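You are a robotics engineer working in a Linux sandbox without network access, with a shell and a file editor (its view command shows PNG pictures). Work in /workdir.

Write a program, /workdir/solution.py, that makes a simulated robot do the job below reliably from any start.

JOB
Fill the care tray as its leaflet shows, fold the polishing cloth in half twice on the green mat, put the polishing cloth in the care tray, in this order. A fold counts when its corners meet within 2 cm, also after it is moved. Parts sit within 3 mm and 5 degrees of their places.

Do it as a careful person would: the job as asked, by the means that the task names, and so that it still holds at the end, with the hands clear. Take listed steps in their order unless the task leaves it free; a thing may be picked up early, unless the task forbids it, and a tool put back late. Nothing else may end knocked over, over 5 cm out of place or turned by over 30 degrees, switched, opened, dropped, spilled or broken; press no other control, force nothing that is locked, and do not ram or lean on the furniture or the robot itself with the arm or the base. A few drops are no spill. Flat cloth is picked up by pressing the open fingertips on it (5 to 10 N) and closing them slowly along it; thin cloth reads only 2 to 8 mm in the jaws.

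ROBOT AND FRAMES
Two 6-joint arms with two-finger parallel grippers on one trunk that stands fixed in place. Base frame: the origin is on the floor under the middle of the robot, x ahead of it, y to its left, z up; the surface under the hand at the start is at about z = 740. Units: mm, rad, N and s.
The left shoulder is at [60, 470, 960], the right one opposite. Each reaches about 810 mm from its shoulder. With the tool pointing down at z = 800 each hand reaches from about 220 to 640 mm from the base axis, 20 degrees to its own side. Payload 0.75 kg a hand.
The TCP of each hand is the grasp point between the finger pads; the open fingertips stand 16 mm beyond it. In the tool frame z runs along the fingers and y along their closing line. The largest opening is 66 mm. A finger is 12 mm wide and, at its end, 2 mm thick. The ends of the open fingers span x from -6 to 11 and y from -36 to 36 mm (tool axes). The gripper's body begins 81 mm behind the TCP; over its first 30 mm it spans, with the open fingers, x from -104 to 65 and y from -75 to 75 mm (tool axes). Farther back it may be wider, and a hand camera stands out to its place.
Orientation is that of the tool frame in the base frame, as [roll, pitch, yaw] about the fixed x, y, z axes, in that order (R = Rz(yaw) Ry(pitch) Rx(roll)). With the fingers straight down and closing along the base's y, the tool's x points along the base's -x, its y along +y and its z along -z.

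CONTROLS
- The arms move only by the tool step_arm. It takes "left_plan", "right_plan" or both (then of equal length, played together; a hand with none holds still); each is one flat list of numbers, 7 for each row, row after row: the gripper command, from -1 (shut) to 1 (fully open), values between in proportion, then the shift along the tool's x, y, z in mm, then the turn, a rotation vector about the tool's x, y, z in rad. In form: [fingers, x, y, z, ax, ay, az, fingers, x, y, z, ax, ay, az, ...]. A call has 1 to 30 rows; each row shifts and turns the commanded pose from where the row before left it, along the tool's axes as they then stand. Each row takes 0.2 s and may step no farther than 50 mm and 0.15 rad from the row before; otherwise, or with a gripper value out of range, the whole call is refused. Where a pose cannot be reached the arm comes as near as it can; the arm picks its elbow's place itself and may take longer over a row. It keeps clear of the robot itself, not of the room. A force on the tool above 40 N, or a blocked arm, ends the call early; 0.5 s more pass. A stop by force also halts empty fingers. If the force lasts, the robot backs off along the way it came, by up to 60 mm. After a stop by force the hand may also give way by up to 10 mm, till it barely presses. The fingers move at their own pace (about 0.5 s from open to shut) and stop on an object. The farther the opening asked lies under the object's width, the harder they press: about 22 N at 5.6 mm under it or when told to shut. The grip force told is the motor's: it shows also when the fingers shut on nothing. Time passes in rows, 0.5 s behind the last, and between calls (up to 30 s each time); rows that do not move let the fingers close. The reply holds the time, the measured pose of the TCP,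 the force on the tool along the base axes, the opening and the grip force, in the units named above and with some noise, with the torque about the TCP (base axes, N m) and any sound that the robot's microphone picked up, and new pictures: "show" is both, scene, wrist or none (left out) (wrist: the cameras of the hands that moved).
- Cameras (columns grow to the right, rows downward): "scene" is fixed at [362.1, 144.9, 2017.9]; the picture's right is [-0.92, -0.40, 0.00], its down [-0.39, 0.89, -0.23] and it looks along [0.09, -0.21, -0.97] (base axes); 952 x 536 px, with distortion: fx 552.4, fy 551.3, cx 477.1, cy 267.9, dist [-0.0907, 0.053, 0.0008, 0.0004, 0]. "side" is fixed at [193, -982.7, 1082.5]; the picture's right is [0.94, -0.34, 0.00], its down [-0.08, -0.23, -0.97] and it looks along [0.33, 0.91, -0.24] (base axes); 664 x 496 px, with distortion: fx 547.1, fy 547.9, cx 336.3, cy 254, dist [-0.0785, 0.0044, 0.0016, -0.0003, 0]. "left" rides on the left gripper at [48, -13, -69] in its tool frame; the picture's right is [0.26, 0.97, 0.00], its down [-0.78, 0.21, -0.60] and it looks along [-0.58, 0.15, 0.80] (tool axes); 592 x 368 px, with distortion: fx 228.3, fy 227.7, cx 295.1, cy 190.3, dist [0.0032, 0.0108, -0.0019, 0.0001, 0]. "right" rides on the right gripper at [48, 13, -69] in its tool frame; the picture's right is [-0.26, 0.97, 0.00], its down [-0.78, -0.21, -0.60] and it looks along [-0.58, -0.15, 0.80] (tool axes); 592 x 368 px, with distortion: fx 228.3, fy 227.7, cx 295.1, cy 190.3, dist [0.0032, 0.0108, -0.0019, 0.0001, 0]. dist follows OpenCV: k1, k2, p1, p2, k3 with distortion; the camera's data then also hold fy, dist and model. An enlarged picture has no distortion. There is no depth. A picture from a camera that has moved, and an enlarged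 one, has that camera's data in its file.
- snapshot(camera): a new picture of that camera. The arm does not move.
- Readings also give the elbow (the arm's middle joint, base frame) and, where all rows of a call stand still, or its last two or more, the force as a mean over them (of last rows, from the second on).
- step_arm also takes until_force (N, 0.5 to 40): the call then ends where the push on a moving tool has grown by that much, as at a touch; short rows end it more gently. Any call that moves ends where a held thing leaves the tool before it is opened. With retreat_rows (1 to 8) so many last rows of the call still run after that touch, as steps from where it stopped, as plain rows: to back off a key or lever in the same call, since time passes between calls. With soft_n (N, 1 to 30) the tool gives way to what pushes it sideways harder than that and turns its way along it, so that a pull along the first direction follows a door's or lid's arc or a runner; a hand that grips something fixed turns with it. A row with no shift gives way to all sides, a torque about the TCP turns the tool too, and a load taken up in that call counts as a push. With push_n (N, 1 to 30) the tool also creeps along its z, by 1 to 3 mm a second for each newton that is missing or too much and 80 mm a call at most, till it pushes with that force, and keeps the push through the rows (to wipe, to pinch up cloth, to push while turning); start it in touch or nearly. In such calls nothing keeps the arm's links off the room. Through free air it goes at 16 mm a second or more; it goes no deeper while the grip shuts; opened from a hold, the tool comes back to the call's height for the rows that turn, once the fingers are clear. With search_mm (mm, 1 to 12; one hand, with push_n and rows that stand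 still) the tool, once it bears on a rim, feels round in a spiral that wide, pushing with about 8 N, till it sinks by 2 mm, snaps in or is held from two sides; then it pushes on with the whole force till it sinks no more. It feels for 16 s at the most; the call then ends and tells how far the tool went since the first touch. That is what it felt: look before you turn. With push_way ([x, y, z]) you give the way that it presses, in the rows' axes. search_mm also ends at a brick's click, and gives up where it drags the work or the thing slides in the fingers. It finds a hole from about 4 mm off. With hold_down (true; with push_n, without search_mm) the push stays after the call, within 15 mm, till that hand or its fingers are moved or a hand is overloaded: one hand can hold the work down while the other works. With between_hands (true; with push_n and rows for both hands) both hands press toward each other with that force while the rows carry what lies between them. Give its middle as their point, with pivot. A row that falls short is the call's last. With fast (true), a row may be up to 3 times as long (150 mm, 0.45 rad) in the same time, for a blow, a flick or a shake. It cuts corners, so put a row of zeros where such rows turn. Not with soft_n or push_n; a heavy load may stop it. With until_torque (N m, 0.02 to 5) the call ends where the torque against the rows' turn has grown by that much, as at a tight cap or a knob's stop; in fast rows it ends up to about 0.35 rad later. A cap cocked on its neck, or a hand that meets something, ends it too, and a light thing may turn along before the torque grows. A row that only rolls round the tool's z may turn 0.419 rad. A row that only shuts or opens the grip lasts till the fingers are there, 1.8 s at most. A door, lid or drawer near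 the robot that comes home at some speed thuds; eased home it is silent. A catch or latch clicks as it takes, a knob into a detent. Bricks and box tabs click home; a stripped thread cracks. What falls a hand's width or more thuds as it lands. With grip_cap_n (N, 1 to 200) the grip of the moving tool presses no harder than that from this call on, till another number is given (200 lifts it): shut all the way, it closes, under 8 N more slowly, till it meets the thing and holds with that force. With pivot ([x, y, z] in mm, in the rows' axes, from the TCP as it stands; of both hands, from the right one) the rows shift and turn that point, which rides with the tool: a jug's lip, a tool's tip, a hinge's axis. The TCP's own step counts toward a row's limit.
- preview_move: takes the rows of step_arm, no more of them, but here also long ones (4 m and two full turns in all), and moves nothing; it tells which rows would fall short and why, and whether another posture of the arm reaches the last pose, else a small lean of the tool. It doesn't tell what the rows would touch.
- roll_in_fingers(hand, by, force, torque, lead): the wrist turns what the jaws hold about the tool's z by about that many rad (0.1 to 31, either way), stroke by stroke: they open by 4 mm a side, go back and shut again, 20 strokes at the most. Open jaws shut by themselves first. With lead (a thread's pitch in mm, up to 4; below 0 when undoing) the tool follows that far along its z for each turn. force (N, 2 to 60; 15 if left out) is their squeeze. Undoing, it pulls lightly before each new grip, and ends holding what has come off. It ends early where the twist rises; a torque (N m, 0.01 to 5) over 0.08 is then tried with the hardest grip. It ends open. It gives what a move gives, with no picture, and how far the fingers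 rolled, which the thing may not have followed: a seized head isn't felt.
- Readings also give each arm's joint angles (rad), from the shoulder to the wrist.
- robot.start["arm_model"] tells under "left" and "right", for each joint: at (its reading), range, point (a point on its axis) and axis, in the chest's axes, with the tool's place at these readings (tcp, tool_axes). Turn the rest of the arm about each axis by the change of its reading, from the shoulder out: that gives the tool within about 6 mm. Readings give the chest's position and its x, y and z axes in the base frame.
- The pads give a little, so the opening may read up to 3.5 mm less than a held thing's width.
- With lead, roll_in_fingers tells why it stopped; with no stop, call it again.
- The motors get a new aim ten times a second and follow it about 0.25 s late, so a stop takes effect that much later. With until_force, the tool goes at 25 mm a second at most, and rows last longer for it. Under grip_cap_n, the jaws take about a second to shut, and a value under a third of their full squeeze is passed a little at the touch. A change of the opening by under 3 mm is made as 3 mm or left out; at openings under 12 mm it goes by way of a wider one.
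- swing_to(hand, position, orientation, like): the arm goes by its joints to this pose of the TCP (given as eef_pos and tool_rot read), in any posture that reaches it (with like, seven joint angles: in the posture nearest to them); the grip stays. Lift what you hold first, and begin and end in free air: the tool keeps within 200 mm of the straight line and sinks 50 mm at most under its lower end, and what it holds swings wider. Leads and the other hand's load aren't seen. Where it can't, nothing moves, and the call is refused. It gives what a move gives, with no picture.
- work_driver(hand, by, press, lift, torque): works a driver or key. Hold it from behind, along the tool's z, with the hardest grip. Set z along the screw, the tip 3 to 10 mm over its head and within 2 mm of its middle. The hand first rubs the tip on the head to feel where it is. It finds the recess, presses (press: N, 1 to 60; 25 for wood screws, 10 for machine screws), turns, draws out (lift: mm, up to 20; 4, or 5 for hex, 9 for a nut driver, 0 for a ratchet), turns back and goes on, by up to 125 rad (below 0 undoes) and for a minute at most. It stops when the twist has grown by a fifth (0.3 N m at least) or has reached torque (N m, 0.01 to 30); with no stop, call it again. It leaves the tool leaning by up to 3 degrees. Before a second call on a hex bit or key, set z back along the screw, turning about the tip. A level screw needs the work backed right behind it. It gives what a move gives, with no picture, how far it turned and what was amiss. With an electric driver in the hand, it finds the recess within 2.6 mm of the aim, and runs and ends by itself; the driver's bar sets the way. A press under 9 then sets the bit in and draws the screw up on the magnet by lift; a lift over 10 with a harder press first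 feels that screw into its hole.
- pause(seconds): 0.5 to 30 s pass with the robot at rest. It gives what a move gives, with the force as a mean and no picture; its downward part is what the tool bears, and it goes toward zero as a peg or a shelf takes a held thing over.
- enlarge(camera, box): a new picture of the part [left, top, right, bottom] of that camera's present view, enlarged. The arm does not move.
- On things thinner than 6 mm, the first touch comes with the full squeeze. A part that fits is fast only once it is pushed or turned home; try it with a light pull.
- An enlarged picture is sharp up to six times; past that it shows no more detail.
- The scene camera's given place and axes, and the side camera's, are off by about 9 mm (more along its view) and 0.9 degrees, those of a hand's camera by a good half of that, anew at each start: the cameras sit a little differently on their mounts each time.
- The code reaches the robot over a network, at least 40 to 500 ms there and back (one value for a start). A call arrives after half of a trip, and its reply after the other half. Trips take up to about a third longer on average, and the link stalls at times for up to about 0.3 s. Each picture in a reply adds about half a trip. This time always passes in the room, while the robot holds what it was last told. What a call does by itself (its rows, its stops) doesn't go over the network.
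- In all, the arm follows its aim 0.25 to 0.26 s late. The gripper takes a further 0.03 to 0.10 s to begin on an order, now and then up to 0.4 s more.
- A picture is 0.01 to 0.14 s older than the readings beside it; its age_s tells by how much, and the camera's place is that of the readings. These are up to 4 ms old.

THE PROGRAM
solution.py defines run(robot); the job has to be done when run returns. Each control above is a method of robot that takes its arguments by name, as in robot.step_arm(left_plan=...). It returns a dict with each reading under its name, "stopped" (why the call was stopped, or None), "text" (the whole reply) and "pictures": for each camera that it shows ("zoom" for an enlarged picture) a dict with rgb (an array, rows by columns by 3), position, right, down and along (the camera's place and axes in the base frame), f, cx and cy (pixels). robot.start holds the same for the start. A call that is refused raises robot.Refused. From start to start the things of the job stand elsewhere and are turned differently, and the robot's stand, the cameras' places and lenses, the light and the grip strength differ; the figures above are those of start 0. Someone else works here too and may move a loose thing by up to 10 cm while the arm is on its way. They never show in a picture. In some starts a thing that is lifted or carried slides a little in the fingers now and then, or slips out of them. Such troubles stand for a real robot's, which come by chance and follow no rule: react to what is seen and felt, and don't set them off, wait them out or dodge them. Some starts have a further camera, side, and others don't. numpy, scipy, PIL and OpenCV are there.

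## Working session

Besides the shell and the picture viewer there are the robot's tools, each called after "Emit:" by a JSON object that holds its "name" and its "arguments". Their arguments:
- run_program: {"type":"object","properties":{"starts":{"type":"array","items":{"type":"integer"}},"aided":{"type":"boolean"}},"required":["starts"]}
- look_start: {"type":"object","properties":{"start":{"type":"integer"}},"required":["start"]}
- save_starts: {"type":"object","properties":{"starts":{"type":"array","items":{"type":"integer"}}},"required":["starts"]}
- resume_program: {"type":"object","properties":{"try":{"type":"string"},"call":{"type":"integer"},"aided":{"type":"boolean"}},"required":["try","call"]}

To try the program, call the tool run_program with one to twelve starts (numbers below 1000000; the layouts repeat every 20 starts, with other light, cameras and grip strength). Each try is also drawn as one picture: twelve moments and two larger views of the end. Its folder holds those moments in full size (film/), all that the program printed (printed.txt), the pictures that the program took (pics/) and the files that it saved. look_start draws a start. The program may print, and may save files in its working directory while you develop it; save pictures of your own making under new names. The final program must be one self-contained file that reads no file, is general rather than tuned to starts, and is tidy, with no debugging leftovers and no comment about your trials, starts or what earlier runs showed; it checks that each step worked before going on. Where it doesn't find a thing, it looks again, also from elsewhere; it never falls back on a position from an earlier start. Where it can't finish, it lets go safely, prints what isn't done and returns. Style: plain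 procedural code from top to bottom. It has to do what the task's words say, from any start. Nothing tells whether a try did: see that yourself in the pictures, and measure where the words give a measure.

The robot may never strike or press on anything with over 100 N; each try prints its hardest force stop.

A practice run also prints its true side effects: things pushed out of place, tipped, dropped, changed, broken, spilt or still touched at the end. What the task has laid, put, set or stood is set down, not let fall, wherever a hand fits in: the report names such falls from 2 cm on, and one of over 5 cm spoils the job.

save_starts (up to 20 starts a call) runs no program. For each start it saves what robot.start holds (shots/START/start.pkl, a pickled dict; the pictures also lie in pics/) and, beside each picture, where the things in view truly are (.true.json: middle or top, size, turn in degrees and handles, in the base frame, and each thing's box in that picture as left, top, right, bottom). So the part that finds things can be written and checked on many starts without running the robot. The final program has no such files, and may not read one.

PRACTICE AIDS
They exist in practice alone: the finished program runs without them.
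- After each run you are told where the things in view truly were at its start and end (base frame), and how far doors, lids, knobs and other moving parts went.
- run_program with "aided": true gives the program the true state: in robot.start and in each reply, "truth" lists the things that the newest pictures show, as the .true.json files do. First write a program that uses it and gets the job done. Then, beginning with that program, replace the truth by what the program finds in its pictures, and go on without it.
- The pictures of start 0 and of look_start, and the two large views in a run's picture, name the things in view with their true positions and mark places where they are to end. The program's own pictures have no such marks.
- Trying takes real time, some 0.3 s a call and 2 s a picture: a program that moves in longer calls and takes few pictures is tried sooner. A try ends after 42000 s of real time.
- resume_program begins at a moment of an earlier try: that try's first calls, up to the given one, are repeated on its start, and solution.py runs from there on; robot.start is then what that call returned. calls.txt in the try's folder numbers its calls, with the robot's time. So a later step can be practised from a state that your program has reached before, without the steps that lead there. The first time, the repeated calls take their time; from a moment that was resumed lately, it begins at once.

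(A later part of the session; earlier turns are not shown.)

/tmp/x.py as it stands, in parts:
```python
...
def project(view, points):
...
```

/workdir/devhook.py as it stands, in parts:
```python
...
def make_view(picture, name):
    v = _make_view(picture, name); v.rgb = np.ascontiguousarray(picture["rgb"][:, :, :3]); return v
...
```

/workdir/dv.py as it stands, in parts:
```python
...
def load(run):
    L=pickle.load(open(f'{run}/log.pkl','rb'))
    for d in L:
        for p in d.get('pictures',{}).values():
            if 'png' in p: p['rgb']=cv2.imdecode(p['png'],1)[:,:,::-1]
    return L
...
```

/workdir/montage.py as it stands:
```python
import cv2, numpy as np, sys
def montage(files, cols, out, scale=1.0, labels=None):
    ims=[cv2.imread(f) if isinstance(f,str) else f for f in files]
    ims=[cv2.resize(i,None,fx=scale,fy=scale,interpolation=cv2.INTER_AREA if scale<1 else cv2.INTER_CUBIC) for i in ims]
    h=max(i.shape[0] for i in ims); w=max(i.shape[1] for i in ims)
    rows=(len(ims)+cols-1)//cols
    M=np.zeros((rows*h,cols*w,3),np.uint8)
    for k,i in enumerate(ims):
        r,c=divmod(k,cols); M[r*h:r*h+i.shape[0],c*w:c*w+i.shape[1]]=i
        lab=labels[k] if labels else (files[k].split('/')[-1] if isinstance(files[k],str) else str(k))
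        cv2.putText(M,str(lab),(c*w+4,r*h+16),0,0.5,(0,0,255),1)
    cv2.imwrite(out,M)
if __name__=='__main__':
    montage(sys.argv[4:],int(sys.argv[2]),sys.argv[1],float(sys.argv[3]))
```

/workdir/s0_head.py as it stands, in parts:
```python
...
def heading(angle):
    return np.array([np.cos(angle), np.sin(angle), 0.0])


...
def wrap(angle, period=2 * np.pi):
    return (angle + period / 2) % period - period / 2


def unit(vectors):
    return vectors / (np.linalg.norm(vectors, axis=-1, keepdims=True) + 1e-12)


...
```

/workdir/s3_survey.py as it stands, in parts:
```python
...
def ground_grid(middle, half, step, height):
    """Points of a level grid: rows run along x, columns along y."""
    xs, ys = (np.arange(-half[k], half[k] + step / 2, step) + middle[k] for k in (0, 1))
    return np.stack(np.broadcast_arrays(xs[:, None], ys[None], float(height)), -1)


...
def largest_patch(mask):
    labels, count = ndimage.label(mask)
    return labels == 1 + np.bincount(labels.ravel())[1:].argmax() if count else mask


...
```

View /workdir/v/a.png

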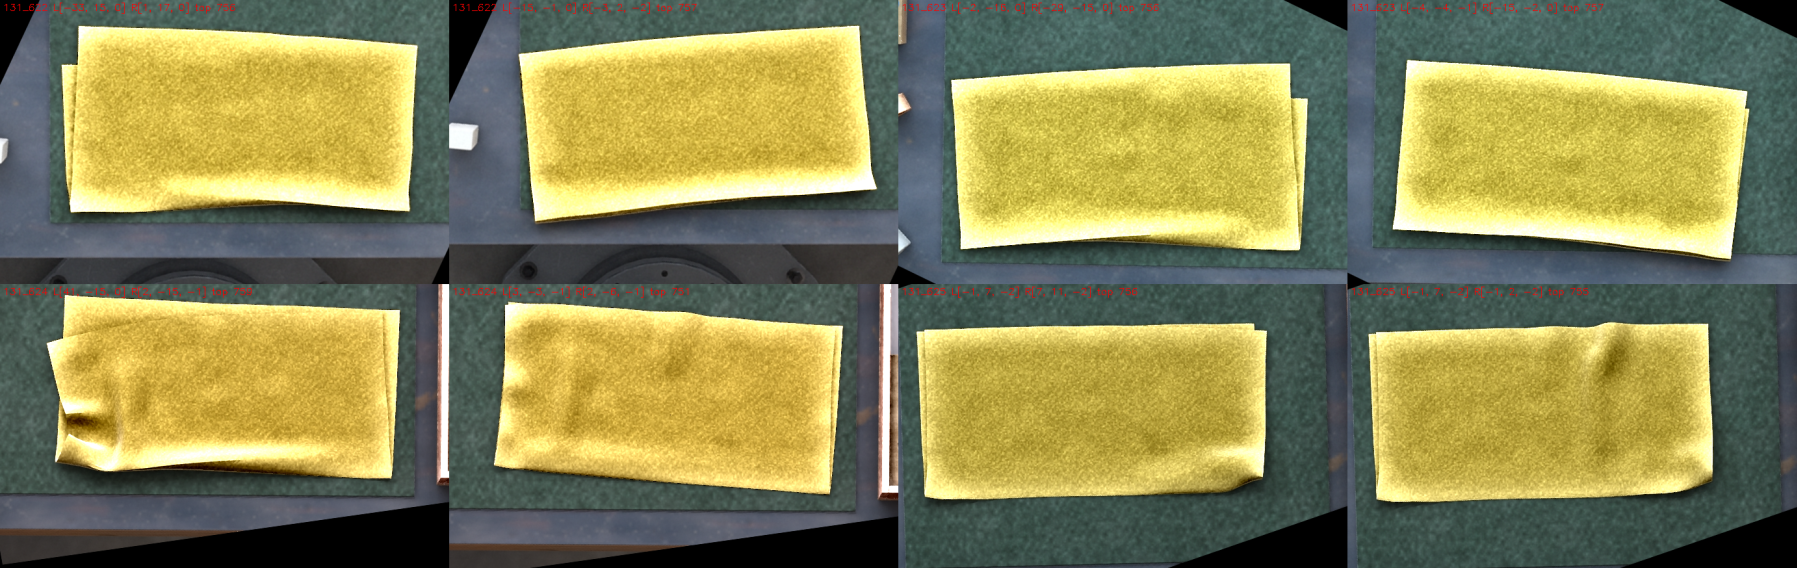

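```bash
cd /workdir; sed -n '/fold 2:/,$p' runs/131_start622/notes.txt | cut -c1-150 | head -44; grep -c "limit at" runs/1[12]*/notes.txt | grep -v ":0"
```

```text
fold 2: left lean 24 tilt 18 pull 0 length 291
   outside 0
   land left [ 1.9 -2.3]
   land left [-1.4 -0.3]
   felt [-11.9  39.6] [4.9 4.7] 11.8
   jog 2.9 [-2.7 33.3] [1.8 6.6] 0.9
   step 32 [-36.2  -0.3] [1.5] 1.6 1.3 [-10.0, 12.8, 15.4]
   step 29 [-25.7   3.1] [1.7] 1.6 2.0 [-1.2, 4.3, 7.3]
   !! 111 stopped in row 7 (left hand): the held thing left the tool; the commanded pose is now the measured one
   step 25 [-24.1   1.1] [1.7] 1.6 2.1 [0.6, -1.1, -0.4]
   !! 112 stopped in row 7 (left hand): the held thing left the tool; the commanded pose is now the measured one
   step 22 [-23.3  -1.4] [1.8] 2.1 1.9 [-0.1, 1.2, 1.4]
   !! 113 stopped in row 7 (left hand): the held thing left the tool; the commanded pose is now the measured one
   step 18 [-17.5   0.3] [2.1] 2.2 2.1 [-0.5, 1.9, 0.2]
   !! 114 stopped in row 7 (left hand): the held thing left the tool; the commanded pose is now the measured one
   step 15 [-19.1  -5. ] [3.] 4.0 3.4 [-0.4, 1.9, 0.9]
   swept [17.5 31.7] [5.2 8.2] 0.9
   closed 14.5 1
   shut 2.4 32
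   lifted 2.4 32
SETBACK the left hand may hold only the upper layer 120
   cloth [[-201, 168], [-155, -118], [-18, -90], [-72, 193]] area 415
fold 2: left lean 18 tilt 18 pull 0 length 288
   outside 0
   land left [-0.2  0. ]
   felt [-13.   38.7] [5.6 4.4] 5.1
   jog 3.6 [-4.3 32.3] [0.8 6.3] 12.1
   step 32 [-36.1  -0.2] [1.6] 1.6 1.4 [-10.6, 15.6, 18.0]
   step 29 [-35.8  -1.3] [1.4] 1.6 1.4 [-14.5, 20.9, 17.2]
   step 25 [-34.1   0.1] [1.3] 1.3 1.6 [-17.3, 26.1, 19.8]
   !! 134 stopped in row 2 (left hand): the force on the tool passed its limit at 47 N (the readings are from after the 
   step 22 [-19.    2.9] [2.1] 1.8 1.8 [-0.7, -0.1, 12.1]
   step 18 [-21.8  -5. ] [1.8] 2.2 1.8 [-6.3, 6.1, 19.6]
   step 15 [-17.   -2.4] [3.6] 3.7 2.2 [-8.5, 10.8, 19.6]
   swept [11.5 26.1] [2.9 6.5] 19.6
   closed 15.0 5
   shut 3.3 33
   lifted 3.1 33
   laid [-4. -1. -1.] 3.1
   cloth [[-182, 25], [-154, -112], [-16, -80], [-41, 48]] area 210
FOLD2 worst 36 from FR: NR [-8, -13, -1] NL [-34, 4, 12] FL [-14, -14, 3] top 778.0
checkpoint step11 after call 145
runs/115_start507/notes.txt:1
```

```bash
cd /workdir && ls runs/*/log.pkl | cut -d/ -f2 | awk -F_ '$1>=71' | tr '\n' ' ' | cut -c1-1500; cat > d114.py <<'EOF'
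import sys,pickle,glob,re,numpy as np,types,cv2
src=''.join(open(f).read() for f in sorted(glob.glob('s[0-8]_*.py'))); G={'note':lambda *a:None}; exec(src,G); g=types.SimpleNamespace(**G)
R=[]
for f in sorted(glob.glob('runs/*/log.pkl')):
    if int(f[5:8])<71: continue
    L=pickle.load(open(f,'rb')); last=None
    for i,(n,kw,r) in enumerate(L):
        c=[t for t in r.get('truth',[]) if t['name']=='polishing cloth' and 0.4<t['lies_open']<0.62 and t['top_z']<775]
        if not(n=='enlarge' and kw['camera']=='scene' and c): continue
        C=np.array(c[0]['own_corners']); d=(C[[0,1]]-C[[3,2]])[:,:2].astype(int).tolist()
        if d==last or np.abs(d).max()>70: continue
        if min(r0[h+'_eef_pos'][2] for r0 in [next(x[2] for x in L[i::-1] if 'left_eef_pos' in x[2])] for h in g.HANDS)<930: continue
        last=d; p=dict(r['pictures']['zoom']); p['rgb']=cv2.imdecode(p['png'],1)[:,:,::-1]; v=g.make_view(p,'scene'); v.pose=v.told
        grid=g.ground_grid(C.mean(0)-[70,0,0],(120,190),0.7,743.6); px=g.project(v,grid.reshape(-1,3)).reshape(*grid.shape[:2],2).astype(np.float32)
        im=np.log(cv2.remap(np.ascontiguousarray(p['rgb']),px[...,0],px[...,1],cv2.INTER_LINEAR)+4.)
        m=g.largest_patch(g.ndimage.binary_opening((im[...,1]-im[...,2]>.45)&(im[...,0]-im[...,2]>.55),np.ones((3,3)))); pts=grid[g.ndimage.binary_fill_holes(m)]
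        if len(pts)<60000: continue
        yaw=g.wrap(np.radians(cv2.minAreaRect(pts[:,:2].astype(np.float32))[2]),np.pi/2); cs=np.array([pts[(pts@g.heading(yaw+np.radians(a))).argmax()] for a in (135,-135,-45,45)])
        across=g.unit(cs[0]-cs[1]); R.append((np.abs(d).max(),f"{f[5:8]}_{f[-11:-8]} {str(d):24s} width {np.ptp(pts@across):.1f} crease {np.linalg.norm(cs[0]-cs[1]):.1f} spread {np.ptp(pts@across)-np.linalg.norm(cs[0]-cs[1]):.1f} area {len(pts)*.0049:.0f}",np.ptp(pts@across)-np.linalg.norm(cs[0]-cs[1])))
print('good',np.sort([round(r[2],1) for r in R if r[0]<=4]))
for r in sorted(R):
    if r[0]>4: print(r[1])
EOF
timeout 550 python3 d114.py | cut -c1-200 | tail -45
```

```text
071_start12 072_start0 072_start1 072_start10 072_start13 072_start15 072_start16 072_start17 072_start18 072_start2 072_start5 072_start8 072_start9 073_start12 073_start4 074_start105 075_start100 075_start101 075_start102 075_start103 075_start106 075_start107 075_start108 075_start109 075_start110 075_start111 075_start113 075_start115 076_start120 076_start121 076_start122 076_start123 076_start125 076_start126 076_start127 076_start129 076_start130 076_start133 076_start136 076_start138 077_start125 078_start125 079_start126 080_start136 082_start160 082_start172 083_start170 084_start179 085_start180 085_start181 085_start182 085_start183 085_start184 085_start185 085_start186 085_start187 085_start188 085_start189 085_start190 085_start191 090_start202 090_start203 090_start205 090_start206 090_start207 090_start209 090_start210 090_start211 090_start212 090_start213 090_start214 091_start207 092_start202 092_start203 092_start205 092_start206 092_start207 092_start208 092_start209 092_start211 092_start212 092_start213 093_start206 094_start208 095_start212 096_start407 096_start411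 099_start414 100_start414 101_start413 102_start413 104_start460 109_start400 109_start406 109_start413 109_start414 109_start461 109_start463 109_start470 109_start503 109_start507 109_start509 110_start507 111_start503 112_start503 113_start503 114_start507 115_start507 117_start509 118_start520 119_start520 120_start520 123_start595 124_start595 125_start595 127_start621 127_start622 1
good [ 1.4  1.6  1.7  1.7  1.8  2.   2.1  2.1  2.1  2.1  2.2  2.3  2.3  2.3
  2.4  2.4  2.4  2.5  2.6  2.6  2.7  2.7  2.8  2.9  2.9  2.9  2.9  3.
  3.   3.   3.1  3.1  3.1  3.1  3.2  3.3  3.4  3.4  3.4  3.5  3.5  3.5
  3.6  3.6  3.7  3.7  3.7  3.7  3.7  3.8  3.9  4.1  4.1  4.1  4.2  4.2
  4.2  4.3  4.3  4.4  4.4  4.4  4.4  4.5  4.6  4.6  4.7  4.7  4.8  4.8
  4.8  4.9  5.   5.1  5.2  5.2  5.2  5.3  5.4  5.5  5.6  5.6  5.9  6.3
  7.2  7.8  7.8 16.3]
131_622 [[-5, -3], [-4, -2]]     width 291.6 crease 286.2 spread 5.3 area 414
131_624 [[3, -3], [2, -6]]       width 288.9 crease 283.2 spread 5.8 area 410
099_414 [[6, -5], [-3, -7]]      width 284.8 crease 275.1 spread 9.7 area 386
102_413 [[-7, -7], [-2, -6]]     width 296.6 crease 289.1 spread 7.5 area 424
129_624 [[-7, 2], [2, 3]]        width 287.7 crease 242.9 spread 44.8 area 377
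131_625 [[-1, 7], [-1, 2]]       width 289.4 crease 283.3 spread 6.1 area 416
102_413 [[-6, -8], [-2, -6]]     width 297.5 crease 287.7 spread 9.8 area 426
131_622 [[-5, -8], [-5, -8]]     width 293.4 crease 288.6 spread 4.7 area 409
092_209 [[-9, -3], [0, -3]]      width 290.1 crease 281.4 spread 8.7 area 413
111_503 [[-10, -8], [-1, -5]]    width 300.0 crease 288.6 spread 11.4 area 419
131_625 [[-1, 7], [7, 11]]       width 297.4 crease 285.4 spread 12.0 area 420
110_507 [[-12, -7], [-1, -4]]    width 283.4 crease 278.6 spread 4.8 area 391
130_622 [[13, -8], [0, -8]]      width 296.6 crease 282.9 spread 13.6 area 410
131_622 [[-15, -1], [-3, 2]]     width 291.7 crease 288.3 spread 3.5 area 415
131_623 [[-4, -4], [-15, -2]]    width 292.4 crease 285.3 spread 7.1 area 416
109_507 [[-16, -5], [-1, -7]]    width 291.7 crease 280.8 spread 10.9 area 400
129_622 [[19, 1], [6, 1]]        width 288.2 crease 255.5 spread 32.7 area 380
130_624 [[1, 15], [19, 18]]      width 301.6 crease 278.0 spread 23.6 area 415
076_125 [[-22, 6], [1, 5]]       width 301.2 crease 289.9 spread 11.3 area 413
074_105 [[-23, -3], [0, -3]]     width 287.1 crease 280.7 spread 6.4 area 385
085_184 [[-26, 9], [2, 6]]       width 305.1 crease 289.1 spread 15.9 area 428
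131_623 [[-2, -16], [-29, -15]]  width 301.8 crease 284.9 spread 16.9 area 436
131_622 [[-33, 15], [1, 17]]     width 301.1 crease 284.9 spread 16.2 area 439
131_624 [[41, -15], [2, -15]]    width 298.1 crease 284.6 spread 13.4 area 414
130_623 [[-1, 27], [51, 32]]     width 313.4 crease 284.3 spread 29.1 area 441
```

```bash
cd /workdir && ls -la runs/121_start541 runs/121_start547 runs/126_start601 runs/126_start607 | awk '{print $5,$9}' | tr '\n' ';'; echo; grep -n "checkpoint" runs/121_start54[17]/notes.txt | tail -12 | cut -c1-90; for s in 541 547; do k=$(grep "checkpoint step9" runs/121_start$s/notes.txt | awk '{print $NF}'); grep -v '^$' runs/121_start$s/calls.txt | awk -v k=$k 'NR>=k && NR<k+30' | cut -c1-70 | tr '\n' '|'; echo; done; python3 d113.py 2 076_125:0 085_184:0
```

```text
 ; ;4096 .;12288 ..;8347 calls.txt;40874706 ckpt_step1.pkl;40835633 ckpt_step10.pkl;40835945 ckpt_step11.pkl;40864774 ckpt_step12.pkl;40837894 ckpt_step13.pkl;777550 corn.pkl;1529973 film.png;12258 notes.txt;248 printed.txt;119188 solution.py; ; ; ;4096 .;12288 ..;8101 calls.txt;40835953 ckpt_step10.pkl;40835145 ckpt_step11.pkl;40866694 ckpt_step12.pkl;40836134 ckpt_step13.pkl;889579 corn.pkl;1568346 film.png;11728 notes.txt;116 printed.txt;119188 solution.py; ; ; ;4096 .;12288 ..;9794 calls.txt;1423847 film.png;366 printed.txt;105551 solution.py; ; ; ;4096 .;12288 ..;7584 calls.txt;1555591 film.png;107 printed.txt;105551 solution.py;
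runs/121_start547/notes.txt:25:checkpoint step2 after call 80
runs/121_start547/notes.txt:47:checkpoint step3 after call 110
runs/121_start547/notes.txt:67:checkpoint step4 after call 139
runs/121_start547/notes.txt:86:checkpoint step5 after call 168
runs/121_start547/notes.txt:105:checkpoint step6 after call 198
runs/121_start547/notes.txt:122:checkpoint step7 after call 227
runs/121_start547/notes.txt:138:checkpoint step8 after call 256
runs/121_start547/notes.txt:141:checkpoint step9 after call 259
runs/121_start547/notes.txt:161:checkpoint step10 after call 289
runs/121_start547/notes.txt:204:checkpoint step11 after call 341
runs/121_start547/notes.txt:220:checkpoint step12 after call 367
runs/121_start547/notes.txt:246:checkpoint step13 after call 398
268 511.4 s enlarge|269 511.8 s snapshot|270 512.0 s enlarge|271 519.8 s step_arm|272 524.6 s step_arm|273 524.7 s enlarge|274 526.6 s step_arm|275 528.7 s step_arm|276 531.1 s step_arm|277 533.1 s step_arm|278 534.8 s step_arm|279 537.1 s step_arm|280 539.1 s step_arm|281 540.6 s step_arm|282 550.6 s step_arm|283 552.3 s step_arm|284 553.9 s step_arm|285 555.5 s step_arm|286 557.6 s step_arm|287 567.0 s step_arm|288 568.5 s step_arm|289 569.9 s step_arm|290 573.2 s step_arm|291 573.2 s enlarge|292 578.2 s step_arm|293 579.0 s step_arm|294 580.8 s step_arm|295 584.0 s step_arm|296 588.5 s step_arm|297 593.0 s step_arm|
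259 489.9 s enlarge|260 490.4 s snapshot|261 490.6 s enlarge|262 496.6 s step_arm|263 502.4 s step_arm|264 502.5 s enlarge|265 504.4 s step_arm|266 506.1 s step_arm|267 516.1 s step_arm|268 517.9 s step_arm|269 519.5 s step_arm|270 521.8 s step_arm|271 524.1 s step_arm|272 526.1 s step_arm|273 527.6 s step_arm|274 530.0 s step_arm|275 532.2 s step_arm|276 533.7 s step_arm|277 542.3 s step_arm|278 543.9 s step_arm|279 545.5 s step_arm|280 548.9 s step_arm|281 549.0 s enlarge|282 554.0 s step_arm|283 554.8 s step_arm|284 556.4 s step_arm|285 559.6 s step_arm|286 564.1 s step_arm|287 568.5 s step_arm|288 568.6 s snapshot|
```

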